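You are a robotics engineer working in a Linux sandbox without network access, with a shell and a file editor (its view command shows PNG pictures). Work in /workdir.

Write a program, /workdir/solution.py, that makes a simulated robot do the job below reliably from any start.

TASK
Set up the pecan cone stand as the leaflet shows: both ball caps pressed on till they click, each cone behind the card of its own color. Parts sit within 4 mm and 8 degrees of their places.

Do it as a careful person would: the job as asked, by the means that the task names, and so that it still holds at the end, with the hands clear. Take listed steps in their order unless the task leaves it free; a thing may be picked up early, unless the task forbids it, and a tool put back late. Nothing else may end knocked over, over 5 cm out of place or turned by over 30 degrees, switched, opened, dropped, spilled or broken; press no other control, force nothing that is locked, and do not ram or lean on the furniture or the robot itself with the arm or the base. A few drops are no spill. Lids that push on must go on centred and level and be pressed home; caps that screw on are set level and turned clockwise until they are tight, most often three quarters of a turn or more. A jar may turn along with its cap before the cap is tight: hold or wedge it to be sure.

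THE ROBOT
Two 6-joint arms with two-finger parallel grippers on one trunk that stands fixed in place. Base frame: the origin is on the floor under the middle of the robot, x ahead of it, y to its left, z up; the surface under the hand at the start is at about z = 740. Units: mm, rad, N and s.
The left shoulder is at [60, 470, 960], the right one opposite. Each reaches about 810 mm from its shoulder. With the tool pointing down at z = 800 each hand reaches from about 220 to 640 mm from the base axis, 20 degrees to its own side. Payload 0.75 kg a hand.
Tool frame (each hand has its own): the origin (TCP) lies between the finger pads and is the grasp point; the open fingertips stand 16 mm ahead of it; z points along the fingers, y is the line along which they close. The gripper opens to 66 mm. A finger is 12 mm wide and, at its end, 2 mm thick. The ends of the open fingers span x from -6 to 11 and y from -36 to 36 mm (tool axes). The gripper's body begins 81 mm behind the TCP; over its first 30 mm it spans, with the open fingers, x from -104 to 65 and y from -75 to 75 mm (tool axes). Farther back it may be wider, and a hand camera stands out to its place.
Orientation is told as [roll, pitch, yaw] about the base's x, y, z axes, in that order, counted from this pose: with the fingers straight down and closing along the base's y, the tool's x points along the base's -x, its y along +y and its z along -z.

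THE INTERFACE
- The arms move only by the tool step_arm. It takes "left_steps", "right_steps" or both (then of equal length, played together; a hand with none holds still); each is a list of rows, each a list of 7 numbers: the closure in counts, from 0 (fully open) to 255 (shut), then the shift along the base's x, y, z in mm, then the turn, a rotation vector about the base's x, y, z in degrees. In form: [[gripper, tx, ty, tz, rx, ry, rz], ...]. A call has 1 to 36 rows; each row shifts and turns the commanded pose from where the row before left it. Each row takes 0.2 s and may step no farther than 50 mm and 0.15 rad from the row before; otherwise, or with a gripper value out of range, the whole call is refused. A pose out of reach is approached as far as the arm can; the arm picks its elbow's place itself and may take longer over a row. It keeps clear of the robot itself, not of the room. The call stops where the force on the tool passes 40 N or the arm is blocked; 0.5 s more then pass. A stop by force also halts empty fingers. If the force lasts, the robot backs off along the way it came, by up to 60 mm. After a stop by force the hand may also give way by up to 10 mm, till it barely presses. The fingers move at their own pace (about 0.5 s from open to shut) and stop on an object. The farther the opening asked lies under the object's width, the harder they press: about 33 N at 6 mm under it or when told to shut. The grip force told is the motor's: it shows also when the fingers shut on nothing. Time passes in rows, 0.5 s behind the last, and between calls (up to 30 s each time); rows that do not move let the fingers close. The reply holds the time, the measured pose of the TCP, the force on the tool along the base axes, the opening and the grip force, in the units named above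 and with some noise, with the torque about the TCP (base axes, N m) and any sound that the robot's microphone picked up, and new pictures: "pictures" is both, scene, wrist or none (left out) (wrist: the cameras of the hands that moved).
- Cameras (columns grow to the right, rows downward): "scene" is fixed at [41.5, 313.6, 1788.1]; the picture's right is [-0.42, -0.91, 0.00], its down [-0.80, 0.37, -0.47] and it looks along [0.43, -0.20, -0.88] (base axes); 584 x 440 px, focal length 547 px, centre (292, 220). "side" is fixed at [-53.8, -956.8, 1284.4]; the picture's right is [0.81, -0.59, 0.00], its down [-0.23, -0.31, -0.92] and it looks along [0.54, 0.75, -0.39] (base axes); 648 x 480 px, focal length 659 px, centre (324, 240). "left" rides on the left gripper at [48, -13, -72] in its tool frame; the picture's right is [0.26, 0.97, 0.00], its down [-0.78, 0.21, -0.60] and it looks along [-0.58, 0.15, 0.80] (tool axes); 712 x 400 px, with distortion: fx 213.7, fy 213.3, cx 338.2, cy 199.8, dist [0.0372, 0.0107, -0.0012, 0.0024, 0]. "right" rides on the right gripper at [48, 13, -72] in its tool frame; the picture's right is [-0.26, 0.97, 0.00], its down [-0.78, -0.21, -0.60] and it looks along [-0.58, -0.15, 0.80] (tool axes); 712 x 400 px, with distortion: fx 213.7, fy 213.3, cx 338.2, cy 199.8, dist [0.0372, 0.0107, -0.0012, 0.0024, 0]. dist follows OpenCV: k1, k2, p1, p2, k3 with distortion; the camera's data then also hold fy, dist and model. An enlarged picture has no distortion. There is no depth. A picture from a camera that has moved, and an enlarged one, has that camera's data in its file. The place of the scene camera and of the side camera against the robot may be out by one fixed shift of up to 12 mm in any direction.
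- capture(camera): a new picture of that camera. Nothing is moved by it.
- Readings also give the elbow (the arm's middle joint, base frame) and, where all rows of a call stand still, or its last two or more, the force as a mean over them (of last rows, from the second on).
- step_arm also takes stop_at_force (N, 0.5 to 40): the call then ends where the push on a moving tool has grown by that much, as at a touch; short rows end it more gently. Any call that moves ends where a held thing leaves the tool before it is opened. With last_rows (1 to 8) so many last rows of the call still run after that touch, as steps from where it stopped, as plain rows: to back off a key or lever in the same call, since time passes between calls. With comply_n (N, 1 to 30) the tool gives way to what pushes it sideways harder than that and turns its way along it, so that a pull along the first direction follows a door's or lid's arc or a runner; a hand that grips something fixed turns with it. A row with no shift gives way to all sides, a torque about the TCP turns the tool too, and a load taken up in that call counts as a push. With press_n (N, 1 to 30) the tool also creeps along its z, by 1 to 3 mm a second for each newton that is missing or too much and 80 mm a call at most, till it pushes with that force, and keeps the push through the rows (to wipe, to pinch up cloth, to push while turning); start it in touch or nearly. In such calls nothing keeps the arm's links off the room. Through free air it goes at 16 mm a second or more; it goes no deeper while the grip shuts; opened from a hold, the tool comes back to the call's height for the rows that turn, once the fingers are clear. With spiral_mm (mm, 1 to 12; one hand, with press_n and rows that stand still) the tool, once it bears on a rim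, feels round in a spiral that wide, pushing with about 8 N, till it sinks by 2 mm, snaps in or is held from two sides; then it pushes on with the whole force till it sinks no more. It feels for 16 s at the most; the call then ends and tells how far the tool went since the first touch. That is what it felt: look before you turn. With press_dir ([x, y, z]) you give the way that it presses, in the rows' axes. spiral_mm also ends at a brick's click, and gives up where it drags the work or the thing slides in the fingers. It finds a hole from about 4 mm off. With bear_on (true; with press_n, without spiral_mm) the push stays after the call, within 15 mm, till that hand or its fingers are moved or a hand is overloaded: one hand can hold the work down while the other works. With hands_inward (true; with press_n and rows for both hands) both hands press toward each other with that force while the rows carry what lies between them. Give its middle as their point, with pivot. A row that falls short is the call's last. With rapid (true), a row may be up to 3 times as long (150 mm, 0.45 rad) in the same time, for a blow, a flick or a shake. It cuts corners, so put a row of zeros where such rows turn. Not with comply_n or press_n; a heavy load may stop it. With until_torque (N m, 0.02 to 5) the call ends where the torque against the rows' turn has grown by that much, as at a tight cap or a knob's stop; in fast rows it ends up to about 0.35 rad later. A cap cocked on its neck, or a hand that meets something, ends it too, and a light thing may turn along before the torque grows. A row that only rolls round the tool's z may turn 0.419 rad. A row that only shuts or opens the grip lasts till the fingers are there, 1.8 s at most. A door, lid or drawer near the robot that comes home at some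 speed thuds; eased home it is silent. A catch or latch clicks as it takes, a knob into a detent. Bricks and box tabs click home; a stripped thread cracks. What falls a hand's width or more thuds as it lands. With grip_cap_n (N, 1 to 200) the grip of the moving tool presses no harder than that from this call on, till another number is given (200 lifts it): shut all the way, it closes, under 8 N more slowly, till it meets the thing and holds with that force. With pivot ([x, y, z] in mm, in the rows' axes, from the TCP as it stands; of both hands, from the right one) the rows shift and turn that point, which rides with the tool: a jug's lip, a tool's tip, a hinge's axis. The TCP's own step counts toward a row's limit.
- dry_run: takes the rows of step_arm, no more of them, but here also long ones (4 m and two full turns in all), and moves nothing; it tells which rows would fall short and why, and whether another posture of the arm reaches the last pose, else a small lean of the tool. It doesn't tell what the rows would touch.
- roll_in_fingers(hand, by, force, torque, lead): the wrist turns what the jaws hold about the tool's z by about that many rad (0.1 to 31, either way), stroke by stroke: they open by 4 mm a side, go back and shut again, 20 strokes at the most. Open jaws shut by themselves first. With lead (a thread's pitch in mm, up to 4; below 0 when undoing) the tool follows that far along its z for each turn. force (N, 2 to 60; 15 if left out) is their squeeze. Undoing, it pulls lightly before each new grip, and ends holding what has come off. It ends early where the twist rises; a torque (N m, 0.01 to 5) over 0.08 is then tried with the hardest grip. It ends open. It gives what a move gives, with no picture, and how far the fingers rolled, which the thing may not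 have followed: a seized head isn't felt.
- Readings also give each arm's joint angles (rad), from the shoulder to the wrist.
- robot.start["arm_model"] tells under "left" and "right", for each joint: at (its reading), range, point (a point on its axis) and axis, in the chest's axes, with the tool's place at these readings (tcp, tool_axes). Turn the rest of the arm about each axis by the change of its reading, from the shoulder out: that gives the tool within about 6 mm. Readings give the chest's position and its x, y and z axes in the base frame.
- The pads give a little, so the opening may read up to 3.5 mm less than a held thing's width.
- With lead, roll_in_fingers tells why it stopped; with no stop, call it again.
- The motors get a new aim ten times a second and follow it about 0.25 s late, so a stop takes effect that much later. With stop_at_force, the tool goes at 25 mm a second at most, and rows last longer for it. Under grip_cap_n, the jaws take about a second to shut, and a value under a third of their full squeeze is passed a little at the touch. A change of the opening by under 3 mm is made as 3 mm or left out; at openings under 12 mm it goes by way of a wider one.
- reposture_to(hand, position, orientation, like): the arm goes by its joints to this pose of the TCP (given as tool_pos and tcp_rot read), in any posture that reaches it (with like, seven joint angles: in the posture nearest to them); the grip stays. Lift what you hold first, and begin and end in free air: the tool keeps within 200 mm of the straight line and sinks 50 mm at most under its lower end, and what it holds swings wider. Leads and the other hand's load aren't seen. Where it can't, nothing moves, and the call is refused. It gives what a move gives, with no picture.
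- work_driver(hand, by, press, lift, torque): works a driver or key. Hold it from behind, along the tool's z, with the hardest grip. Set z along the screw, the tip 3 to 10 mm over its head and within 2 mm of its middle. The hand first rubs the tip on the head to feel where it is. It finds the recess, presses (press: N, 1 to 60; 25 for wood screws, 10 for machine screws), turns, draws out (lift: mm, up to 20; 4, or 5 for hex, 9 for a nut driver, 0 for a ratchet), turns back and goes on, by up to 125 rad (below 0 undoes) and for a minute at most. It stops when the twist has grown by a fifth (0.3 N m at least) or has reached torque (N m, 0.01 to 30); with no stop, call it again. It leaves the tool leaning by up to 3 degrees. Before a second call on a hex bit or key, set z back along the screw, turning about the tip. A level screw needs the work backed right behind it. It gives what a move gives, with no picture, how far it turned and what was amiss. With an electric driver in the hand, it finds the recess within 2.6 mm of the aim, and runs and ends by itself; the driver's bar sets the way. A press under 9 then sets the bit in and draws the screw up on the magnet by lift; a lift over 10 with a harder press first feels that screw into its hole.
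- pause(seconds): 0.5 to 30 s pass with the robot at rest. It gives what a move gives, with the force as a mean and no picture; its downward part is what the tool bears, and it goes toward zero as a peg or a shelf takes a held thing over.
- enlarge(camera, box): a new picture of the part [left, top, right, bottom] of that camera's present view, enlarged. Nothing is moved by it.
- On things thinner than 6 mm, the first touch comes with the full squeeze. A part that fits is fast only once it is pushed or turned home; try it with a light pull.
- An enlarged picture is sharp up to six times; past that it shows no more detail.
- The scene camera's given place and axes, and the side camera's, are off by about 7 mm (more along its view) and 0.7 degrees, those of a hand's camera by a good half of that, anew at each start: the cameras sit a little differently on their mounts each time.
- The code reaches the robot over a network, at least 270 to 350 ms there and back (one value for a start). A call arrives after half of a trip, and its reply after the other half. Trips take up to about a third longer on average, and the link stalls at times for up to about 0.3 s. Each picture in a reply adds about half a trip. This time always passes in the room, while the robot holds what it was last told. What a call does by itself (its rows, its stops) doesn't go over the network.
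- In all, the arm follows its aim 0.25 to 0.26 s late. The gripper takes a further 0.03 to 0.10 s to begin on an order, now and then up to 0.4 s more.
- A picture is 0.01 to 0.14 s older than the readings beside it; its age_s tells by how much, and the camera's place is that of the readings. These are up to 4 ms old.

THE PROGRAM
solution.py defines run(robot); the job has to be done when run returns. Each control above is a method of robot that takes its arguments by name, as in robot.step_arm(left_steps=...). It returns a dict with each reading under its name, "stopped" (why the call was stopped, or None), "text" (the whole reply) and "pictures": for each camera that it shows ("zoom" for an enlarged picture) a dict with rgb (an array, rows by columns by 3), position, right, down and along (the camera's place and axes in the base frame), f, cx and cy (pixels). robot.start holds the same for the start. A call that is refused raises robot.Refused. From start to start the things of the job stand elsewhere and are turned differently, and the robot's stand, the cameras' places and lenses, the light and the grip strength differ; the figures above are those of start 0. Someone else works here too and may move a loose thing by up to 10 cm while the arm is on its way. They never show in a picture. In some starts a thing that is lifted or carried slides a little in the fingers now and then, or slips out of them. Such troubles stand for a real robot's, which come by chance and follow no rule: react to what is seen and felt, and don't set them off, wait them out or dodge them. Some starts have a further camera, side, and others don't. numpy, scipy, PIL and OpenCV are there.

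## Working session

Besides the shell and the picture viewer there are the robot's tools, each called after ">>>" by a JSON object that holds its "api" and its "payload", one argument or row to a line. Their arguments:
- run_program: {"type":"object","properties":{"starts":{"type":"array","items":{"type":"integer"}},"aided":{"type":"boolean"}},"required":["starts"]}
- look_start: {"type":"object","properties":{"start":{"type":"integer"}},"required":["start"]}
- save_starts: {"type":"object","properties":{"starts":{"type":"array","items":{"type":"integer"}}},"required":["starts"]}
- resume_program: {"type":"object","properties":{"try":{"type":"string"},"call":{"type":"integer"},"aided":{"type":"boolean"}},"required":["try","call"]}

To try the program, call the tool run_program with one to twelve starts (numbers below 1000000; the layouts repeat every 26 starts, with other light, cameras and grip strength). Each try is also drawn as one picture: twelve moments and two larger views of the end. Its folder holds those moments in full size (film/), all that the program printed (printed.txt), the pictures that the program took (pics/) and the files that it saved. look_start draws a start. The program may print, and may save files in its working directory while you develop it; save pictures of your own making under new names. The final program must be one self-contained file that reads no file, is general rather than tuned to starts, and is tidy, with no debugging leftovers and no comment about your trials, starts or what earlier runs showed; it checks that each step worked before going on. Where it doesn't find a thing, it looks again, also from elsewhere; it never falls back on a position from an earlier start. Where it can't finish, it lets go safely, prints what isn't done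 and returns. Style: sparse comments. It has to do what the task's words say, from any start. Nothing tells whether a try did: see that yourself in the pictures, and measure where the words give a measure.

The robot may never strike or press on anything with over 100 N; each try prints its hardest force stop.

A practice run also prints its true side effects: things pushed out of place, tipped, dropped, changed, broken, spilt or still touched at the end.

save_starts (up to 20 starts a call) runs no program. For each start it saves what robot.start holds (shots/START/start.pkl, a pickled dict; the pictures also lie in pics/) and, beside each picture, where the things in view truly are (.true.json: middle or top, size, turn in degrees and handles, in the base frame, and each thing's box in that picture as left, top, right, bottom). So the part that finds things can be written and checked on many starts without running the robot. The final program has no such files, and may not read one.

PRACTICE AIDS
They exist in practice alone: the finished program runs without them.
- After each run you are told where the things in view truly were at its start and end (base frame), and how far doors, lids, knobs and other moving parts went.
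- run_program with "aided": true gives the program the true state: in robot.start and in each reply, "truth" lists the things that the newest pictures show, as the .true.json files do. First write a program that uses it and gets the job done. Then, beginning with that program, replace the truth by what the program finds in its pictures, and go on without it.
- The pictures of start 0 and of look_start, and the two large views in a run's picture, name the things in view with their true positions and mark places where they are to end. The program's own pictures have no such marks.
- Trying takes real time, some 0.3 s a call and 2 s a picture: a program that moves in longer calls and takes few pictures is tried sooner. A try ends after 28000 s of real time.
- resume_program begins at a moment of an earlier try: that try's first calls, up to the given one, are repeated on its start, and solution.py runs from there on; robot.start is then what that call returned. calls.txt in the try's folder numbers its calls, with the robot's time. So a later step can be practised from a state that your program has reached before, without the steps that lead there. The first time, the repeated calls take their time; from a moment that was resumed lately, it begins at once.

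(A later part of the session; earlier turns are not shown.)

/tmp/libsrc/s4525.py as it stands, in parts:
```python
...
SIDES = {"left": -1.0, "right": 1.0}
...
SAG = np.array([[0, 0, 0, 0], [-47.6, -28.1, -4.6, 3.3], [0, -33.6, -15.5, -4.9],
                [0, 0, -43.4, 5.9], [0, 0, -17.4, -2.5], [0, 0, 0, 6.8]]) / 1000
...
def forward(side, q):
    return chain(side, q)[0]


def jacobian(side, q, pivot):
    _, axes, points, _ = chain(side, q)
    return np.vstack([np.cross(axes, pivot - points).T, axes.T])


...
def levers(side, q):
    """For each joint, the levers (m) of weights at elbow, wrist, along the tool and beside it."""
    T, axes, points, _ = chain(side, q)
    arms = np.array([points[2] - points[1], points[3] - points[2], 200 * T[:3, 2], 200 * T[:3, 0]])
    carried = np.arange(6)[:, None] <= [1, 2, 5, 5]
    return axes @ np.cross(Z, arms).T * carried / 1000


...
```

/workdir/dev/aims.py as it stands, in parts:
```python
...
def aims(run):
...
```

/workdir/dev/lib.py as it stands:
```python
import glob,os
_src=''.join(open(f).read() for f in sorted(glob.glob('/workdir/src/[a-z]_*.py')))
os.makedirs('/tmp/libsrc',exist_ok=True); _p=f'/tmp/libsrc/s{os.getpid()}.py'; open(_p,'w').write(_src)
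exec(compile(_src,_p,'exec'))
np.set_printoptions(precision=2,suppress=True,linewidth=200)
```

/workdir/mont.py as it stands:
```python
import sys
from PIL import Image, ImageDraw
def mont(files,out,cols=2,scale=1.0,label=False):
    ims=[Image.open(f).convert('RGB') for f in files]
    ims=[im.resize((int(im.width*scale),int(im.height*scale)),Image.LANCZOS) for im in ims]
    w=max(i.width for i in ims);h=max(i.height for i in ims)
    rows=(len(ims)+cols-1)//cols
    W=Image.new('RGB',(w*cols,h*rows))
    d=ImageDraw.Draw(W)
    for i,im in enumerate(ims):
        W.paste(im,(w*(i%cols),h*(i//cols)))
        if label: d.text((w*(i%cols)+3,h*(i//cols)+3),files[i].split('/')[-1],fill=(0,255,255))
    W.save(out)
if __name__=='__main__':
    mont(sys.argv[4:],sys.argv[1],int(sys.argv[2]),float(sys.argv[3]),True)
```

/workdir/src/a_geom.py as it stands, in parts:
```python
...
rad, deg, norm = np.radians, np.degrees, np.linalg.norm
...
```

>>> {"api": "run_program", "payload": {
  "starts": [0,27,29,30]
}}

```text
start 0: the program ran to its end; ended at 784 s after 304 calls; force stops 0; side effects: cs ball0 is still touched; picture: runs/022_start0/film.png
truly, at the start (base frame, mm): stand base middle [592.0, 70.0, 748.0], turned -85.0 degrees; end board middle [510.0, -123.0, 812.0], turned -86.0 degrees; cone shelf middle [355.0, 70.0, 745.0], turned -90.0 degrees; sign post middle [558.0, -220.0, 788.0], turned -86.0 degrees; end board middle [513.0, -173.0, 812.0], turned -86.0 degrees; cone shelf middle [441.0, 55.0, 745.0], turned -92.0 degrees; sign post middle [474.0, -225.0, 788.0], turned -86.0 degrees; sign board middle [516.0, -409.0, 762.0], turned -164.0 degrees; red pecan cone middle [455.0, 255.0, 753.0], turned -90.0 degrees; red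 pecan cone middle [615.0, 331.0, 753.0], turned -90.0 degrees; red flavor card middle [524.0, -286.0, 766.0], turned -86.0 degrees; green pecan cone middle [455.0, 331.0, 753.0], turned -90.0 degrees; green pecan cone middle [615.0, 407.0, 753.0], turned -90.0 degrees; green flavor card middle [572.0, -283.0, 766.0], turned -86.0 degrees; blue pecan cone middle [455.0, 407.0, 753.0], turned -90.0 degrees; blue pecan cone middle [615.0, 255.0, 753.0], turned -90.0 degrees
truly, at the end (base frame, mm): stand base middle [432.0, 31.0, 748.0], turned -5.0 degrees; end board middle [544.0, 35.0, 812.0], turned -5.0 degrees; cone shelf middle [436.0, 80.0, 861.0], turned -5.0 degrees; sign post middle [553.0, -222.0, 788.0], turned -85.0 degrees; end board middle [321.0, 55.0, 812.0], turned -5.0 degrees; cone shelf middle [430.0, 9.0, 833.0], turned -5.0 degrees; sign post middle [470.0, -229.0, 788.0], turned -85.0 degrees; sign board middle [516.0, -409.0, 762.0], turned -164.0 degrees; red pecan cone middle [455.0, 255.0, 753.0], turned -90.0 degrees; red pecan cone middle [615.0, 331.0, 753.0], turned -90.0 degrees; red flavor card middle [521.0, -289.0, 766.0], turned -85.0 degrees; green pecan cone middle [455.0, 331.0, 753.0], turned -90.0 degrees; green pecan cone middle [615.0, 407.0, 753.0], turned -90.0 degrees; green flavor card middle [569.0, -285.0, 766.0], turned -85.0 degrees; blue pecan cone middle [455.0, 407.0, 753.0], turned -90.0 degrees; blue pecan cone middle [615.0, 255.0, 753.0], turned -90.0 degrees
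^^^^^^^^^^^^^^^^^^^^^^^
  File "solution.py", line 1681, in sight
    raise Trouble(f"the {thing} isn't to be seen where it should be")
<run_path>.Trouble: the cap isn't to be seen where it should be

start 27: the program ran to its end; ended at 684 s after 254 calls; force stops 0; side effects: none; picture: runs/022_start27/film.png
truly, at the start (base frame, mm): stand base middle [558.0, 71.0, 748.0], turned -90.0 degrees; end board middle [506.0, -129.0, 812.0], turned -90.0 degrees; cone shelf middle [290.0, 131.0, 745.0], turned -91.0 degrees; sign post middle [548.0, -229.0, 788.0], turned -90.0 degrees; end board middle [506.0, -179.0, 812.0], turned -90.0 degrees; cone shelf middle [400.0, 61.0, 745.0], turned -88.0 degrees; sign post middle [464.0, -230.0, 788.0], turned -90.0 degrees; sign board middle [754.0, -259.0, 762.0], turned -35.0 degrees; red pecan cone middle [405.0, 255.0, 753.0], turned -90.0 degrees; red pecan cone middle [565.0, 331.0, 753.0], turned -90.0 degrees; red flavor card middle [510.0, -293.0, 766.0], turned -90.0 degrees; green pecan cone middle [405.0, 331.0, 753.0], turned -90.0 degrees; green pecan cone middle [565.0, 407.0, 753.0], turned -90.0 degrees; green flavor card middle [558.0, -293.0, 766.0], turned -90.0 degrees; blue pecan cone middle [405.0, 407.0, 753.0], turned -90.0 degrees; blue pecan cone middle [565.0, 255.0, 753.0], turned -90.0 degrees
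truly, at the end (base frame, mm): stand base middle [394.0, 38.0, 748.0], turned -12.0 degrees; end board middle [288.0, 75.0, 812.0], turned -12.0 degrees; cone shelf middle [405.0, 86.0, 861.0], turned 168.0 degrees; sign post middle [547.0, -230.0, 788.0], turned -89.0 degrees; end board middle [507.0, 28.0, 812.0], turned -12.0 degrees; cone shelf middle [390.0, 15.0, 833.0], turned -12.0 degrees; sign post middle [463.0, -231.0, 788.0], turned -89.0 degrees; sign board middle [754.0, -259.0, 762.0], turned -35.0 degrees; red pecan cone middle [405.0, 255.0, 753.0], turned -90.0 degrees; red pecan cone middle [565.0, 331.0, 753.0], turned -90.0 degrees; red flavor card middle [510.0, -294.0, 766.0], turned -89.0 degrees; green pecan cone middle [405.0, 331.0, 753.0], turned -90.0 degrees; green pecan cone middle [565.0, 407.0, 753.0], turned -90.0 degrees; green flavor card middle [558.0, -294.0, 766.0], turned -89.0 degrees; blue pecan cone middle [405.0, 407.0, 753.0], turned -90.0 degrees; blue pecan cone middle [565.0, 255.0, 753.0], turned -90.0 degrees
^^^^^^^^^^^^^^^^^^^^^^^
  File "solution.py", line 1681, in sight
    raise Trouble(f"the {thing} isn't to be seen where it should be")
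<run_path>.Trouble: the cap isn't to be seen where it should be

start 29: the program ran to its end; ended at 249 s after 67 calls; force stops 0; side effects: none; picture: runs/022_start29/film.png
truly, at the start (base frame, mm): stand base middle [582.0, -6.0, 748.0], turned -179.0 degrees; end board middle [470.0, -158.0, 812.0], turned -95.0 degrees; cone shelf middle [309.0, 26.0, 745.0], turned -85.0 degrees; sign post middle [502.0, -262.0, 788.0], turned -95.0 degrees; end board middle [465.0, -208.0, 812.0], turned -95.0 degrees; cone shelf middle [397.0, 28.0, 745.0], turned -88.0 degrees; sign post middle [419.0, -254.0, 788.0], turned -95.0 degrees; sign board middle [698.0, -206.0, 762.0], turned -168.0 degrees; red pecan cone middle [405.0, 255.0, 753.0], turned -90.0 degrees; red pecan cone middle [565.0, 331.0, 753.0], turned -90.0 degrees; red flavor card middle [459.0, -322.0, 766.0], turned -95.0 degrees; green pecan cone middle [405.0, 331.0, 753.0], turned -90.0 degrees; green pecan cone middle [565.0, 407.0, 753.0], turned -90.0 degrees; green flavor card middle [506.0, -327.0, 766.0], turned -95.0 degrees; blue pecan cone middle [405.0, 407.0, 753.0], turned -90.0 degrees; blue pecan cone middle [565.0, 255.0, 753.0], turned -90.0 degrees
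truly, at the end (base frame, mm): stand base middle [582.0, -6.0, 748.0], turned -179.0 degrees; end board middle [470.0, -158.0, 812.0], turned -95.0 degrees; cone shelf middle [309.0, 26.0, 745.0], turned -85.0 degrees; sign post middle [502.0, -262.0, 788.0], turned -95.0 degrees; end board middle [465.0, -208.0, 812.0], turned -95.0 degrees; cone shelf middle [278.0, 395.0, 745.0], turned 90.0 degrees; sign post middle [419.0, -254.0, 788.0], turned -95.0 degrees; sign board middle [698.0, -206.0, 762.0], turned -168.0 degrees; red pecan cone middle [405.0, 255.0, 753.0], turned -90.0 degrees; red pecan cone middle [565.0, 331.0, 753.0], turned -90.0 degrees; red flavor card middle [459.0, -322.0, 766.0], turned -95.0 degrees; green pecan cone middle [405.0, 331.0, 753.0], turned -90.0 degrees; green pecan cone middle [565.0, 407.0, 753.0], turned -90.0 degrees; green flavor card middle [506.0, -327.0, 766.0], turned -95.0 degrees; blue pecan cone middle [405.0, 407.0, 753.0], turned -90.0 degrees; blue pecan cone middle [565.0, 255.0, 753.0], turned -90.0 degrees
^^^^^^^^^^^^^^^^^^^^^
  File "solution.py", line 1681, in sight
    raise Trouble(f"the {thing} isn't to be seen where it should be")
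<run_path>.Trouble: the shelf isn't to be seen where it should be

start 30: the program ran to its end; ended at 600 s after 223 calls; force stops 0; side effects: cs shelf0 is still touched; picture: runs/022_start30/film.png
truly, at the start (base frame, mm): stand base middle [618.0, 105.0, 748.0], turned 82.0 degrees; end board middle [525.0, -98.0, 812.0], turned -90.0 degrees; cone shelf middle [357.0, 64.0, 745.0], turned -91.0 degrees; sign post middle [567.0, -198.0, 788.0], turned -90.0 degrees; end board middle [525.0, -148.0, 812.0], turned -90.0 degrees; cone shelf middle [447.0, 73.0, 745.0], turned -92.0 degrees; sign post middle [483.0, -198.0, 788.0], turned -90.0 degrees; sign board middle [741.0, -195.0, 762.0], turned 68.0 degrees; red pecan cone middle [455.0, 305.0, 753.0], turned -90.0 degrees; red pecan cone middle [615.0, 381.0, 753.0], turned -90.0 degrees; red flavor card middle [529.0, -262.0, 766.0], turned -90.0 degrees; green pecan cone middle [455.0, 381.0, 753.0], turned -90.0 degrees; green pecan cone middle [615.0, 457.0, 753.0], turned -90.0 degrees; green flavor card middle [577.0, -262.0, 766.0], turned -90.0 degrees; blue pecan cone middle [455.0, 457.0, 753.0], turned -90.0 degrees; blue pecan cone middle [615.0, 305.0, 753.0], turned -90.0 degrees
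truly, at the end (base frame, mm): stand base middle [425.0, 64.0, 748.0], turned -5.0 degrees; end board middle [538.0, 68.0, 812.0], turned -5.0 degrees; cone shelf middle [387.0, 118.0, 902.0], turned -5.0 degrees; sign post middle [565.0, -199.0, 788.0], turned -89.0 degrees; end board middle [315.0, 88.0, 812.0], turned -5.0 degrees; cone shelf middle [424.0, 41.0, 833.0], turned -5.0 degrees; sign post middle [481.0, -200.0, 788.0], turned -89.0 degrees; sign board middle [741.0, -195.0, 762.0], turned 68.0 degrees; red pecan cone middle [455.0, 305.0, 753.0], turned -90.0 degrees; red pecan cone middle [615.0, 381.0, 753.0], turned -90.0 degrees; red flavor card middle [528.0, -263.0, 766.0], turned -89.0 degrees; green pecan cone middle [455.0, 381.0, 753.0], turned -90.0 degrees; green pecan cone middle [615.0, 457.0, 753.0], turned -90.0 degrees; green flavor card middle [576.0, -262.0, 766.0], turned -89.0 degrees; blue pecan cone middle [455.0, 457.0, 753.0], turned -90.0 degrees; blue pecan cone middle [615.0, 305.0, 753.0], turned -90.0 degrees
^^^^^^^^^^^^^^^^^^^^^
  File "solution.py", line 1681, in sight
    raise Trouble(f"the {thing} isn't to be seen where it should be")
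<run_path>.Trouble: the shelf isn't to be seen where it should be
```

```bash
cd /workdir; sed -n '/CHECKPOINT base/,$p' runs/022_start0/dev.txt | sed -n '/grasp right board/,$p' | cut -c1-200 | grep -v "^  " | head -150
```

```text
[107] grasp right board at [ 514. -171.  746.] lean 10
[108] set_fingers 22 -> 22.0
[110] look14 right0.80 board 0.83 d[ 0.1 -0.1  0. ] [ 0.   0.  -0.1] rb[0.1 0.1 0.1]0.09 0.3s
[111] descend miss [-0.5 -0.  -1. ] [-0.3  0.   0.1] z 879.4 way [ 1.  1.  1. -1. -1.  1.]
[112] move miss [-0.2  0.2 -1.1] [-0.3  0.2  0. ] z 829.5 F [0.5, 0.0, 3.8]
[113] set_fingers 0 -> 9.3
[114] move miss [2.5 0.8 7.3] [ 0.7 -0.5 -0.2] z 834.7 F [2.0, 0.9, -7.8]
[115] move miss [3.2 0.6 7. ] [ 0.5 -0.7  0. ] z 867.7 F [1.6, 1.3, -6.1]
[115] put_up right left end board
[120] look15 right0.88,scene0.97,side0.87 board 0.88 d[0.5 0.6 1.1] [-0.  -0.1 -0.1] | base 0.88 d[-0.4 -0.4 -0. ] [-0.   0.  -0.1] rb[0.2 0.7 0.5]0.16 1.1s
[121] descend miss [0.4 0.8 1.4] [0.4 0.1 0.3] z 840.7 way [ 1.  1.  1.  1. -1. -1.]
[124] look16 right0.86,scene0.97,side0.87 board 0.90 d[-0.1 -0.3 -0.1] [-0.1  0.  -0. ] | base 0.86 d[-0.  0.  0.] [ 0. -0. -0.] rb[0.3 0.5 0.3]0.13 0.9s
[125] descend miss [-0.1  0.6  3.2] [-0.  -0.1 -0. ] z 838.7 way [ 1.  1.  1.  1. -1. -1.]
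[126] descend miss [-1.6 -0.2 -2.5] [-0.1 -0.2 -0.2] z 844.4 way [ 1.   1.   1.   0.9 -1.  -1. ]
[127] descend miss [-0.3  1.5  2.8] [ 0.2 -0.2 -0. ] z 839.1 way [ 1.   1.   1.   0.9 -1.  -1. ]
[128] descend miss [-0.1 -1.4 -2.5] [-0.2  0.1 -0.1] z 844.5 way [ 1.   1.   1.   0.9 -1.  -1. ]
[129] descend miss [ 0.7 -0.8 -2.3] [-0.2 -0.  -0.1] z 844.2 way [ 1.   1.   1.   0.9 -1.  -1. ]
[130] descend miss [ 0.3 -1.6 -0.3] [-0.2 -0.  -0. ] z 842.2 way [ 1.   1.   1.   0.9 -1.  -1. ]
[131] descend miss [0.5 0.5 3.3] [ 0.1 -0.1 -0.1] z 838.7 way [ 1.   1.   1.   0.9 -1.  -1. ]
[132] move miss [-0.4 -1.  -2.8] [-0.3  0.1 -0.1] z 836.8 F [1.6, 1.8, 2.7]
[133] move miss [1.5 2.4 5.6] [ 0.8 -0.4  0. ] z 839.2 F [2.2, 3.3, -6.0]
[134] descend miss [-1.3 -0.4 -2.5] [-0.  0. -0.] z 844.5 way [ 1.   1.   1.   0.9 -1.  -1. ]
[135] descend miss [1.5 1.1 3.7] [ 0.3 -0.1  0.2] z 838.3 way [ 1.  1.  1.  1. -1. -1.]
[136] descend miss [-0.1  0.2 -0.2] [-0. -0. -0.] z 842.2 way [ 1.  1.  1.  1. -1. -1.]
[137] move miss [ 0.4 -1.2 -3.7] [-0.2 -0.  -0.1] z 837.6 F [-0.9, -0.8, 2.2]
[138] move miss [1.  1.9 6.3] [ 0.6 -0.3  0. ] z 839.3 F [-0.3, 1.8, -6.2]
[139] descend miss [0.1 0.1 0.6] [ 0.1 -0.1  0.1] z 841.4 way [ 1.   1.   1.   0.9 -1.  -1. ]
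[142] look17 right0.87,scene0.97,side0.88 board 0.90 d[-0.1  0.2 -0.2] [-0.  -0.  -0.1] | base 0.87 d[ 0.  -0.1  0. ] [-0.  0. -0.] rb[0.2 0.8 0.1]0.13 0.6s
[143] descend miss [-0.7 -0.7  0.5] [-0.2  0.  -0.1] z 841.4 way [ 1.   1.   1.   0.9 -1.  -1. ]
[144] descend miss [-0.   1.2  1.6] [ 0.2 -0.2 -0. ] z 840.3 way [ 1.   1.   1.   0.9 -1.  -1. ]
[145] descend miss [ 0.7 -0.5  0.9] [ 0.1  0.  -0. ] z 841.0 way [ 1.   1.   1.   0.9 -1.  -1. ]
[146] descend miss [-0.7 -0.3 -3.1] [ 0.1  0.  -0. ] z 845.0 way [ 1.  1.  1.  1. -1. -1.]
[147] descend miss [0.4 0.4 0.8] [ 0.1 -0.1 -0.1] z 841.1 way [ 1.  1.  1.  1. -1. -1.]
[148] descend miss [ 1.4 -0.9 -0.1] [-0.2 -0.1  0.1] z 842.0 way [ 1.   1.   1.   0.9 -1.  -1. ]
[149] descend miss [-0.2  0.2  0.6] [-0.2  0.1 -0.1] z 841.3 way [ 1.   1.   1.   0.9 -1.  -1. ]
[150] move miss [-0.8 -0.7 -6.1] [-0.3  0.1 -0. ] z 840.0 F [0.3, 1.4, 3.0]
[151] move miss [1.1 1.5 3.4] [ 0.6 -0.3 -0.1] z 844.6 F [1.0, 1.5, -5.3]
[152] descend miss [ 0.6 -1.4 -3.8] [-0.2 -0.  -0.3] z 845.7 way [ 1.   1.   1.   0.9 -1.  -1. ]
[153] descend miss [-0.8 -0.1  0. ] [-0.1  0.1  0.3] z 841.9 way [ 1.   1.   1.   0.9 -1.  -1. ]
[154] descend miss [0.9 0.5 0.8] [ 0.2 -0.1  0.1] z 841.1 way [ 1.  1.  1.  1. -1. -1.]
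[155] descend miss [0.7 1.2 1. ] [ 0.2 -0.2  0.1] z 840.9 way [ 1.  1.  1.  1. -1. -1.]
[156] descend miss [-1.2 -0.1 -1.2] [0.1 0.3 0.4] z 843.2 way [ 1.   1.   1.   0.9 -1.  -1. ]
[157] descend miss [ 0.2 -0.3 -0.9] [ 0.1 -0.1 -0. ] z 842.8 way [ 1.  1.  1.  1. -1. -1.]
[158] move miss [ 0.2  0.  -1.8] [-0.  0.  0.] z 835.7 F [0.4, -0.8, 2.2]
[159] move miss [-0.5 -1.6 -7.6] [-0.6  0.1  0. ] z 834.5 F [1.3, 0.2, 9.6]
[160] push (4, 4, 4) at [323.6  60.4 832.4] F [2.5, 3.2, 5.5] w 9.3 
[161] push (0, 0) at [323.2  60.2 830.6] F [5.9, 10.6, 3.4] w 9.3 
[162] set_fingers 22 -> 22.4
[163] move miss [1.9 1.6 5.8] [ 0.5 -0.6 -0. ] z 872.8 F [1.6, 2.2, -5.3]
[166] look18 right0.81,scene0.95,side0.90 board 0.89 d[ 0.1  1.2 -0.4] [-0.1  0.2 -0.4] rb[ 0.4  0.8 -0.6]0.18 0.7s
[166] CHECKPOINT left end board wall 495s
[166] grasp right board at [ 512. -121.  746.] lean 50
[167] set_fingers 22 -> 22.4
[169] look19 right0.69 board 0.94 d[-2.4 -1.5  0. ] [0.  0.  0.1] rb[-0.6  0.1  0.2]0.28 0.2s
[170] descend miss [ 0.7 -0.4 -0.8] [-0.1 -0.2 -0.1] z 870.5 way [ 1.  1.  1. -1. -1.  1.]
[171] move miss [2.2 0.4 1.5] [ 0.3 -0.3 -0. ] z 818.1 F [-2.4, -2.4, 3.2]
[172] set_fingers 0 -> 9.1
[173] move miss [3.  1.7 6.5] [ 1.  -0.7 -0.4] z 824.8 F [3.7, 4.0, -7.2]
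[174] move miss [1.4 1.4 4.3] [ 0.9 -0.2 -0.1] z 860.6 F [0.4, 0.1, -6.4]
[174] put_up right right end board
[179] look20 right0.89,scene0.92,side0.81 board 0.92 d[ 0.5  1.5 -4.4] [-1.9  0.1 -0.1] | base 0.94 d[ 0.3 -0.7  0. ] [ 0.  -0.  -0.1] rb[ 0.1 -0.3 -0.1]0.17 1.7s
[180] descend miss [0.5 2.6 3.8] [ 0.4 -0.   0. ] z 830.4 way [ 1.  1.  1.  1. -1. -1.]
[183] look21 right0.86,scene0.93,side0.80 board 0.90 d[-0.9 -0.3  0.1] [-0.2  0.2  0. ] | base 0.92 d[-0.2  0.3  0. ] [-0. -0. -0.] rb[-0.4 -0.1 -0.2]0.21 0.7s
[184] descend miss [-0.  -0.7 -0.8] [-0.1 -0.1  0.3] z 834.4 way [ 1.  1.  1.  1. -1. -1.]
[185] descend miss [0. 0. 1.] [0.3 0.  0. ] z 832.7 way [ 1.  1.  1.  1. -1. -1.]
[186] move miss [-0.  -0.4 -2.8] [-0.   0.1 -0. ] z 828.4 F [-1.8, -2.6, 5.0]
[187] move miss [0.6 1.3 8. ] [ 0.7 -0.5  0.1] z 828.6 F [13.6, 9.7, -8.1]
[188] descend miss [-0.4  0.1  1.3] [ 0.2 -0.  -0.1] z 832.4 way [ 1.  1.  1.  1. -1. -1.]
[189] descend miss [0.8 0.  1.8] [ 0.3 -0.3 -0.1] z 831.9 way [ 1.  1.  1.  1. -1. -1.]
[190] descend miss [2.  0.5 2.5] [-0.  -0.2 -0.1] z 831.2 way [ 1.  1.  1.  1. -1. -1.]
[191] descend miss [-0.9 -0.4 -3.4] [-0.3  0.2  0.3] z 837.0 way [ 1.  1.  1.  1. -1. -1.]
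[192] descend miss [-0.9 -1.4 -2.2] [-0.1  0.3 -0. ] z 835.8 way [ 1.  1.  1.  1. -1. -1.]
[193] descend miss [-1.4  0.4 -0.2] [ 0.2  0.1 -0.1] z 833.9 way [ 1.  1.  1.  1. -1. -1.]
[194] descend miss [1.4 0.9 3.9] [ 0.3 -0.1  0.1] z 829.8 way [ 1.  1.  1.  1. -1. -1.]
[195] descend miss [-0.9 -0.5 -2.6] [-0.4  0.2  0.2] z 836.2 way [ 1.  1.  1.  1. -1. -1.]
[196] move miss [ 0.1 -0.9 -4. ] [-0.2 -0.1 -0. ] z 829.7 F [-10.2, -7.1, 4.6]
[197] move miss [0.3 1.3 8.7] [ 0.9 -0.5  0.2] z 829.2 F [2.4, 2.1, -6.8]
[198] descend miss [0.  0.9 1.1] [ 0.1 -0.  -0. ] z 832.6 way [ 1.  1.  1.  1. -1. -1.]
[201] look22 right0.89,scene0.93,side0.82 board 0.93 d[ 0.4  0.5 -0.6] [ 0.1 -0.2 -0.2] | base 0.93 d[-0.2 -0.1  0. ] [-0.   0.  -0.1] rb[-0.3  0.1 -0.5]0.18 0.7s
[202] descend miss [1.  0.  0.4] [0.1 0.  0. ] z 833.6 way [ 1.  1.  1.  1. -1. -1.]
[203] descend miss [-1.  -0.9 -2. ] [-0.3  0.2 -0. ] z 835.9 way [ 1.  1.  1.  1. -1. -1.]
[204] descend miss [-0.1 -0.2  1. ] [-0.  -0.2  0.2] z 833.0 way [ 1.  1.  1.  1. -1. -1.]
[205] move miss [-0.1  0.3 -1.2] [-0.2 -0.  -0.2] z 827.1 F [-13.2, -8.8, 4.7]
[206] move miss [-0.9  0.1 -6.4] [-0.4  0.1 -0.1] z 825.4 F [-9.8, -7.1, 6.5]
[207] push (4, 4, 4) at [542.9  -6.1 821.7] F [-4.6, -3.1, 4.8] w 9.1 
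[208] push (0, 0) at [543.   -5.9 822.1] F [-11.7, -7.3, 2.7] w 9.1 
[209] set_fingers 22 -> 22.0
[210] move miss [-0.1  0.3  7.4] [ 0.7 -0.3 -0.1] z 865.3 F [1.5, 0.7, -5.8]
[213] look23 right0.87,scene0.92,side0.82 board 0.94 d[-0.4  1.3  0.1] [0.2 0.4 0.8] rb[-0.  -0.1 -0.7]0.20 0.6s
[213] CHECKPOINT right end board wall 565s
[213] grasp left shelf at [318. 354. 750.] lean 10
[214] set_fingers 66 -> 65.9
[216] look24 left0.93 shelf 0.95 d[-0.4  0.6  0. ] [0.  0.  0.1] lb[2.7 0.1 0.5]0.28 0.2s
[217] descend miss [ 0.9 -0.1  1.5] [-0.2 -0.1  0.2] z 797.0 way [ 1.  1.  1. -1. -1.  1.]
[218] move miss [-0.3  0.2 -0.6] [0.1 0.  0.2] z 769.1 F [1.3, -1.6, 2.8]
[219] set_fingers 0 -> 53.0
[220] move miss [ 2.1 -0.9  1.6] [-0.2 -0.5 -0.1] z 780.1 F [0.8, 0.9, -7.0]
[221] move miss [ 1.3 -0.9 -0. ] [-0.1 -0.3  0. ] z 800.1 F [-1.0, 0.5, -7.0]
[221] put_up left front shelf
[226] look25 left0.61,scene0.80,side0.87 shelf 0.81 d[-1.5 -1.2 -0.1] [-0.2  0.1  0.1] | base 0.91 d[ 0.   0.4 -0. ] [ 0. -0. -0.] lb[-0.7 -0.3 -0.5]0.12 0.9s
[227] descend miss [0.2 0.4 1.4] [ 0.1 -0.2  0.3] z 870.2 way [ 1.  1.  1. -1. -1.  1.]
[230] look26 left0.77,scene0.79,side0.88 shelf 0.83 d[ 0.3  0.4 -0.3] [0.1 0.  0.1] | base 0.91 d[-0.1  0.1  0. ] [ 0. -0. -0.] lb[-0.4  0.1 -0.8]0.16 1.0s
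[231] descend miss [ 0. -1.  2.] [-0.1 -0.2 -0. ] z 869.6 way [ 1.  1.  1. -1. -1.  1.]
[232] descend miss [ 0.2  1.6 -2.3] [0.  0.2 0.1] z 873.9 way [ 1.  1.  1. -1. -1.  1.]
[233] descend miss [-1.3 -0.9 -0.1] [-0.1 -0.1  0. ] z 871.7 way [ 1.  1.  1. -1. -1.  1.]
[234] descend miss [ 1.2 -1.1  3.1] [-0.2 -0.3 -0. ] z 868.5 way [ 1.  1.  1. -1. -1.  1.]
[235] descend miss [0.4 0.9 0.2] [ 0.2 -0.1 -0.5] z 871.4 way [ 1.  1.  1. -1. -1.  1.]
[236] descend miss [1.  0.1 2.4] [-0.3  0.3  0.1] z 869.2 way [ 1.  1.  1. -1. -1.  1.]
[237] descend miss [-0.3 -0.1 -0.2] [ 0.1 -0.2  0. ] z 871.8 way [ 1.  1.  1. -1. -1.  1.]
[238] move miss [-0.1  0.1 -3.1] [0.1 0.  0. ] z 866.7 F [-1.4, 1.5, 1.3]
[239] move miss [-0.2  0.1  2.7] [-0.3  0.2 -0.2] z 872.0 F [-1.1, 1.4, -5.2]
[240] descend miss [ 0.7 -1.5  2.2] [-0.4 -0.2 -0.1] z 869.4 way [ 1.  1.  1. -1. -1.  1.]
[241] descend miss [-0.6  1.8 -2.1] [0.5 0.2 0. ] z 873.7 way [ 1.  1.  1. -1. -1.  1.]
[242] descend miss [-0.7  0.1 -2.7] [ 0.1  0.1 -0. ] z 874.2 way [ 1.  1.  1. -1. -1.  1.]
[243] descend miss [-0.2  0.4 -0.7] [0.2 0.1 0. ] z 872.3 way [ 1.  1.  1. -1. -1.  1.]
[244] move miss [ 0.7  0.7 -2.4] [ 0.3  0.3 -0. ] z 865.9 F [3.1, -4.4, 1.9]
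[245] move miss [ 1.5 -0.8  5.3] [-0.4 -0.1 -0.2] z 868.7 F [1.5, -1.4, -6.6]
[246] descend miss [-0.2  1.5 -4.3] [0.3 0.3 0.1] z 875.9 way [ 1.  1.  1. -1. -1.  1.]
[249] look27 left0.85,scene0.89,side0.86 shelf 0.83 d[-0.2  0.4 -2.6] [ 0.4  0.  -0.4] | base 0.90 d[-0.1  0.5  0. ] [-0.  0. -0.] lb[-0.5  0.4 -1. ]0.13 2.4s
[250] descend miss [ 0.7 -0.5  1.2] [ 0.   0.1 -0.1] z 872.7 way [ 1.  1.  1. -1. -1.  1.]
[251] descend miss [-0.1 -1.2  1.7] [-0.1 -0.  -0. ] z 872.3 way [ 1.  1.  1. -1. -1.  1.]
[252] descend miss [-0.3  0.6  0.6] [ 0.   0.  -0.1] z 873.4 way [ 1.  1.  1. -1. -1.  1.]
[253] move miss [-0.5  1.2 -1.3] [-0.   0.1  0. ] z 867.3 F [0.5, -0.4, 2.5]
[254] move miss [-1.6  1.6 -2.1] [0.2 0.3 0.2] z 849.0 F [3.9, -5.6, 8.2]
[255] push (4, 4, 4) at [427.7  11.7 848.9] F [-1.5, 1.9, 8.5] w 53.0 
[256] push (0, 0) at [429.2  11.5 849.3] F [8.3, -9.2, 8.6] w 53.0 
[257] set_fingers 66 -> 65.9
[258] move miss [ 0.2 -0.6  6.9] [-0.3 -0.2  0. ] z 871.1 F [1.6, -1.7, -5.5]
[261] look28 left0.83,scene0.89,side0.86 shelf 0.78 d[ 0.7 -0.4  0.6] [ 0.2  0.  -0.2] lb[-0.8  0.2 -0.6]0.13 2.0s
[261] CHECKPOINT front shelf wall 647s
[261] grasp left shelf at [331. 353. 740.] lean 10
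[262] set_fingers 66 -> 65.9
[265] look29 left0.97 shelf 0.98 d[-0.7 -0.   0. ] [0. 0. 0.] lb[ 2.  -0.   0.4]0.20 0.2s
[266] descend miss [-0.3 -0.8  0.6] [-0.3 -0.3 -0.3] z 789.2 way [ 1.  1.  1. -1. -1.  1.]
[267] move miss [1.6 0.1 0.2] [-0.2 -0.5 -0.2] z 759.6 F [-2.1, 2.0, 8.4]
[268] set_fingers 0 -> 53.0
[269] move miss [ 0.2 -0.4  0.7] [-0.1  0.1 -0.1] z 771.5 F [5.0, -2.2, -7.0]
[270] move miss [-1.3  1.   0.1] [-0.1 -0.3  0.2] z 791.4 F [0.8, 0.5, -7.1]
[270] put_up left back shelf
[274] look30 left0.74,scene0.89,side0.84 shelf 0.72 d[-0.6  1.2 -0.1] [ 0.1  0.1 -0.4] | base 0.84 d[-0.1 -0.   0. ] [ 0. -0. -0.] lb[-0.7  0.3 -0.5]0.19 2.9s
[275] descend miss [-0.2  0.7 -0.5] [ 0.2  0.  -0.1] z 900.7 way [ 1.  1.  1. -1. -1.  1.]
[278] look31 left0.74,scene0.90,side0.85 shelf 0.74 d[-0.1 -0.1 -0.4] [-0.  0.  0.] | base 0.85 d[ 0.  -0.1  0. ] [ 0.  0. -0.] lb[-0.8  0.2 -0.9]0.21 2.7s
[279] descend miss [-0.5 -1.   0.3] [-0.3  0.   0.1] z 899.8 way [ 1.  1.  1. -1. -1.  1.]
[280] descend miss [1.  0.6 0.8] [-0.1 -0.1  0.1] z 899.4 way [ 1.  1.  1. -1. -1.  1.]
[281] descend miss [-0.4  0.4 -0.3] [-0.1  0.1 -0. ] z 900.5 way [ 1.  1.  1. -1. -1.  1.]
[282] move miss [ 0.3  0.1 -0.3] [-0.   0.1  0. ] z 892.5 F [0.9, -2.1, 2.8]
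[283] move miss [-0.1 -0.  -2.2] [0.1 0.1 0.2] z 875.4 F [1.7, -1.9, 7.3]
[284] push (4, 4, 4) at [438.4  82.3 875.2] F [5.4, -6.2, 10.1] w 53.0 
[285] push (0, 0) at [438.4  82.3 875.3] F [0.9, -1.1, 5.2] w 53.0 
[286] set_fingers 66 -> 65.9
```

```bash
cd /workdir; for s in 27 29 30; do echo == $s; grep -v "^  " runs/022_start$s/dev.txt | tail -14 | cut -c1-200; ls runs/022_start$s/looks | tail -1; done
```

```text
== 27
[241] move miss [-2.2 -0.9 -1.3] [-0.1  0.3 -0.1] z 891.9 F [1.5, -1.3, 3.7]
[242] move miss [-2.2 -0.9 -1.9] [-0.3  0.2 -0.2] z 873.5 F [1.7, -0.4, 6.5]
[243] push (4, 4, 4) at [399.3  82.8 873.4] F [-1.4, 2.6, 8.4] w 53.1 
[244] push (0, 0) at [399.   82.8 873.5] F [-5.2, 6.3, 1.7] w 53.1 
[245] set_fingers 66 -> 65.9
[246] move miss [0.6 0.4 3.7] [-0.2 -0.2 -0.2] z 899.8 F [0.8, -1.1, -4.7]
[249] look29 left0.88,scene0.90,side0.85 shelf 0.87 d[ 0.6 -0.7  0.3] [0.2 0.  0.1] lb[-0.5  0.2 -0.7]0.07 0.7s
[249] CHECKPOINT back shelf wall 635s
[249] grasp right cap at [306. -70. 740.] lean 0
[250] set_fingers 36 -> 36.3
[254] look30 right0.94 cap 0.10 d[-1.2  0.2  0. ] [ 0.  0. -0.] rb[-0.8 -0.9 -0.2]0.13 0.5s
[254] Traceback (most recent call last):
<run_path>.Trouble: the cap isn't to be seen where it should be

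030.jpg
== 29
[54] lay [273. 330. 740.]
[59] look2 left0.80,scene0.74,side0.62 shelf 0.57 d[ 2.9 -0.3  0.4] [-0.5 -0.1  0.5] lb[ 2.   0.  -0.1]0.28 1.7s
[60] descend miss [0.3 0.1 0.1] [-0.3 -0.1  0.2] z 770.4 way [ 1.  1.  1. -1. -1.  1.]
[61] move miss [ 0.2  0.6 -2.2] [-0.2  0.   0.4] z 758.7 F [-0.4, -1.5, 18.6]
[62] set_fingers 66 -> 66.0
[63] move miss [-0.2 -1.   0.6] [-0.2 -0.   0. ] z 788.4 F [-0.3, -0.1, -7.4]
[64] look3 left0.90 shelf 0.88 d[-0.6 -1.9  0. ] [ 0.   0.  -0.6] lb[ 1.   0.2 -0.4]0.14 0.2s
[64] CHECKPOINT base wall 307s
[64] grasp left shelf at [393.  28. 740.] lean 10
[65] set_fingers 66 -> 66.0
[67] look4 left0.31 shelf 0.02 d[ 0.4 -0.3  0. ] [0.  0.  1.2] lb[-0.1  0.2 -0.5]0.07 0.3s
[67] Traceback (most recent call last):
<run_path>.Trouble: the shelf isn't to be seen where it should be

004.jpg
== 30
[210] grasp left shelf at [327. 331. 740.] lean 10
[211] set_fingers 66 -> 66.0
[213] look28 left0.57 shelf 0.54 d[ 1.  -3.9  0. ] [ 0.   0.  -4.8] lb[ 1.4  0.3 -0.1]0.28 0.6s
[214] descend miss [-0.6  0.4  2.3] [-0.2  0.  -0.1] z 787.5 way [ 1.  1.  1. -1. -1.  1.]
[215] descend miss [ 0.6 -0.6  0.8] [-0.2 -0.3  0.3] z 789.0 way [ 1.  1.  1. -1. -1.  1.]
[216] move miss [ 0.4  0.2 -0.1] [-0.  -0.3  0.2] z 759.8 F [1.1, 0.3, 5.7]
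[217] set_fingers 0 -> 53.4
[218] move miss [-0.6 -0.4  0.1] [-0.   0.1  0.2] z 772.5 F [3.4, -1.2, -7.4]
[219] move miss [-1.8  1.8 -0.9] [ 0.2  0.3 -0.1] z 793.4 F [1.2, -0.4, -6.1]
[219] put_up left back shelf
[223] look29 left0.71,scene0.80,side0.84 shelf 0.39 d[0.3 0.6 0.7] [-0.2  0.3  0.5] | base 0.89 d[0.1 0.4 0. ] [ 0.  -0.   0.1] lb[ 0.9 -0.3  0.2]0.20 2.4s
[223] Traceback (most recent call last):
<run_path>.Trouble: the shelf isn't to be seen where it should be

029.jpg
```

```bash
cd /workdir; cat > /tmp/lag.py <<'E'
import sys; sys.path.insert(0,'/workdir/dev')
from aims import *
rows=[]
for i,h,Q,q,r in aims('022_start0'):
    if (121<=i<=157 or 227<=i<=237) and len(Q)>7:
        s=SIDES[h]; J=jacobian(s,q,forward(s,q)[:3,3])
        e=(Q[-1]-q-(levers(s,q)*SAG).sum(1))
        qq=np.array(r[h+'_joint angles'])
        P=np.array([forward(s,x)[:3,3] for x in Q])
        print(i,'lag',(e*1000).round(1),'cart',(J@e)[:3].round(1),deg((J@e)[3:]).round(2),'steps',norm(np.diff(P,axis=0),axis=1).round(1))
E
OMP_NUM_THREADS=1 python3 /tmp/lag.py
```

```text
121 lag [ 0.3 11.4  5.4  5.7 -6.1 -7.3] cart [-1.8 -0.9 -8.3] [-0.43  0.49  0.34] steps [23.1  0.   4.5  4.5  3.7  2.   0. ]
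125 lag [ 1.8 10.3 -3.2  2.9  4.3 -3.7] cart [-2.  -0.4 -5.1] [-0.51  0.41  0.28] steps [12.   0.  18.8  4.2  3.5  2.   0. ]
126 lag [  5.1   8.6  12.5  -1.3 -10.7   3.6] cart [-3.5 -0.7 -8.8] [-0.55  0.24  0.08] steps [ 2.6  5.2  4.4  1.7  0.  17.4  4.5  3.7  2.1  0. ]
127 lag [ 5.1  7.9 -0.8 -0.5 -0.7  2.3] cart [-2.9  0.7 -4.4] [-0.33  0.16  0.17] steps [ 8.5  0.  18.1  4.4  3.4  2.1  0. ]
128 lag [ 3.   9.6  9.9  0.5 -6.3  1.2] cart [-2.8 -1.5 -8.7] [-0.66  0.38  0.08] steps [ 2.5  5.1  4.3  1.7  0.  17.3  4.7  3.6  2.1  0. ]
129 lag [ 2.4 12.1  7.6 -1.1 -6.6  2.1] cart [-2.1 -1.4 -9.4] [-0.69  0.3   0.02] steps [11.   0.  18.   4.6  3.9  2.1  0. ]
130 lag [ 1.8  6.8 13.8 -1.4 -6.5  0.5] cart [-2.2 -2.5 -8.3] [-0.76  0.3   0.08] steps [11.4  0.  18.6  4.6  3.8  2.1  0. ]
131 lag [ 2.6  6.8  2.5 -1.7  1.6  3.9] cart [-1.9 -1.1 -4.9] [-0.58  0.24 -0.05] steps [12.3  0.  18.7  4.5  3.8  2.1  0. ]
134 lag [  4.3   7.5  16.3  -0.8 -11.    3.5] cart [-3.5 -1.7 -9.4] [-0.67  0.33  0.03] steps [14.2  0.  17.8  4.5  3.8  2.1  0. ]
135 lag [ 2.1  6.9  4.5  0.9 -2.8 -2.4] cart [-1.9 -0.7 -5.4] [-0.42  0.24  0.24] steps [ 9.5  0.  19.5  4.6  3.7  2.   0. ]
136 lag [ 3.4  8.6  6.3 -0.4 -4.3  0.7] cart [-2.6 -0.8 -7. ] [-0.55  0.26  0.15] steps [ 3.   6.   4.6  1.8  0.  17.7  4.6  3.8  2.   0. ]
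139 lag [ 3.1  6.4  8.4 -0.4 -6.1 -1.4] cart [-2.4 -0.9 -6.3] [-0.46  0.19  0.25] steps [14.6  0.  17.8  4.6  3.8  2.1  0. ]
143 lag [ 4.5  4.7  9.6 -2.9 -2.2  2.4] cart [-3.1 -1.5 -5.8] [-0.69  0.19  0.15] steps [12.1  0.  17.4  4.6  3.8  2.1  0. ]
144 lag [ 5.6  4.3  5.8 -3.7 -3.6  3.2] cart [-3.  -0.1 -4.4] [-0.42  0.02  0.18] steps [12.   0.  17.3  4.6  3.8  2.   0. ]
145 lag [ 2.6  2.6  9.3 -0.9 -3.3 -0. ] cart [-2.2 -1.3 -4.4] [-0.46  0.18  0.16] steps [13.   0.  16.8  4.7  3.7  2.   0. ]
146 lag [  4.2   4.   19.   -0.4 -14.8   1.2] cart [-3.3 -1.3 -8.1] [-0.44  0.2   0.15] steps [13.2  0.  16.5  4.6  3.8  2.   0. ]
147 lag [ 3.9  4.  10.  -2.1 -7.   3.1] cart [-2.5 -0.8 -5.4] [-0.41  0.1   0.06] steps [ 9.8  0.  17.4  4.6  3.8  2.   0. ]
148 lag [ 1.8  5.4  8.9 -3.6 -4.1 -1. ] cart [-1.4 -1.8 -6. ] [-0.61  0.07  0.2 ] steps [12.9  0.  17.2  4.6  3.8  2.   0. ]
149 lag [ 3.9  7.   3.4 -3.5  1.3  3.6] cart [-2.4 -1.1 -5.3] [-0.67  0.17  0.07] steps [13.   0.  17.2  4.5  3.8  2.   0. ]
152 lag [  2.2   7.5  16.5  -4.9 -11.7   6.4] cart [-1.7 -2.5 -9.5] [-0.74  0.13 -0.2 ] steps [10.2  0.  17.   4.6  3.8  2.   0. ]
153 lag [ 3.1  8.6 12.8 -3.5 -5.8  1.9] cart [-2.6 -2.5 -9. ] [-0.88  0.25  0.11] steps [10.   0.  19.4  4.4  3.7  2.   0. ]
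154 lag [ 1.9  7.7 12.1 -4.  -9.2  1.2] cart [-1.4 -2.  -8.2] [-0.64  0.08  0.07] steps [11.1  0.  19.4  4.5  3.7  2.   0. ]
155 lag [  2.7   8.4   9.2  -4.8 -10.    1.9] cart [-1.3 -1.1 -7.7] [-0.51 -0.02  0.09] steps [12.7  0.  19.1  4.4  3.7  2.   0. ]
156 lag [  1.8   8.3  15.6   3.2 -11.3  -6.9] cart [-2.8 -1.9 -9.6] [-0.58  0.42  0.43] steps [12.5  0.  18.8  4.4  3.7  2.   0. ]
157 lag [  2.3   6.3  20.1  -2.7 -16.8  -1.5] cart [-2.  -2.2 -9.7] [-0.56  0.09  0.21] steps [ 9.6  0.  19.2  4.4  3.6  2.   0. ]
227 lag [ 4.4 12.4  1.6 -6.5  2.6  4. ] cart [-2.2  0.8 -7.7] [ 0.95  0.29 -0.07] steps [17.7  0.   8.5  4.   3.3  1.9  0. ]
231 lag [ 5.9 10.7 -0.9 -7.9  2.7  5. ] cart [-2.2 -0.2 -5.8] [ 0.8   0.08 -0.11] steps [ 1.9  3.8  3.2  1.3  0.  19.2  3.8  3.1  1.9  0. ]
232 lag [ 2.6  9.8 10.3 -5.2 -4.   4. ] cart [-1.9  1.6 -8.8] [0.88 0.33 0.02] steps [ 2.1  4.1  3.5  1.4  0.  18.3  4.   3.2  1.9  0. ]
233 lag [ 7.1  8.9  8.1 -6.9 -3.2  8.4] cart [-3.5 -0.1 -7.6] [ 0.8   0.19 -0.  ] steps [ 8.5  0.  19.   4.   3.3  1.8  0. ]
234 lag [ 5.7  9.3 -2.8 -9.   1.6  6. ] cart [-1.5 -0.6 -4.4] [ 0.64 -0.12 -0.06] steps [ 8.4  0.  19.   4.   3.   1.8  0. ]
235 lag [  5.    8.9   3.3 -10.3   1.3  -2.8] cart [-1.8  0.8 -6.1] [ 0.99 -0.   -0.52] steps [ 2.4  4.9  4.1  1.5  0.  18.1  4.   3.4  1.9  0. ]
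236 lag [ 1.2  8.7 -4.7 -1.   6.7 -2. ] cart [-1.   0.5 -3.7] [ 0.54  0.31 -0.16] steps [10.5  0.  18.1  4.   3.5  1.9  0. ]
237 lag [ 5.6  8.4  2.1 -9.6  1.   3.7] cart [-1.9  0.2 -5.5] [ 0.83 -0.03 -0.19] steps [ 2.4  4.8  3.5  1.5  0.  17.3  3.9  3.3  1.8  0. ]
```

```bash
cd /workdir; python3 mont.py /tmp/m.png 2 0.9 runs/022_start27/looks/030.jpg runs/022_start29/looks/004.jpg runs/022_start30/looks/028.jpg runs/022_start29/looks/003.jpg; grep -v "^  " runs/022_start0/dev.txt | tail -12 | cut -c1-200; ls runs/022_start0/looks | tail -2
```

```text
[294] look33 right0.96 cap 0.64 d[-0.8  0.3  0. ] [ 0.  0. -0.] rb[-1.1  0.2  0.4]0.13 0.7s
[295] descend miss [1.3 0.4 0.1] [ 0.1 -0.3  0.4] z 797.7 way [ 1.   1.   1.   0.7 -1.   0.8]
[296] descend miss [-0.4 -0.8  0.3] [-0.1  0.  -0. ] z 797.6 way [ 1.   1.   1.   0.7 -1.   0.8]
[297] move miss [-0.1 -0.5 -0.5] [-0.2  0.1  0. ] z 763.4 F [1.1, 1.5, 2.6]
[298] set_fingers 0 -> 22.0
[299] move miss [2.2 3.3 4.8] [ 0.8 -0.6 -0.1] z 771.1 F [1.3, 0.8, -6.4]
[300] move miss [1.7 1.7 3. ] [ 0.4 -0.3 -0. ] z 793.0 F [0.3, -0.4, -6.4]
[300] put_up right left ball cap
[304] look34 right0.75,scene0.91,side0.82 cap 0.38 d[0.5 1.2 1.2] [ 0.1 -0.1  0. ] | base 0.82 d[-0.  0.  0.] [0.  0.  0.1] rb[0.6 0.9 0.2]0.10 2.1s
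[304] Traceback (most recent call last):
<run_path>.Trouble: the cap isn't to be seen where it should be

033.jpg
034.jpg
```

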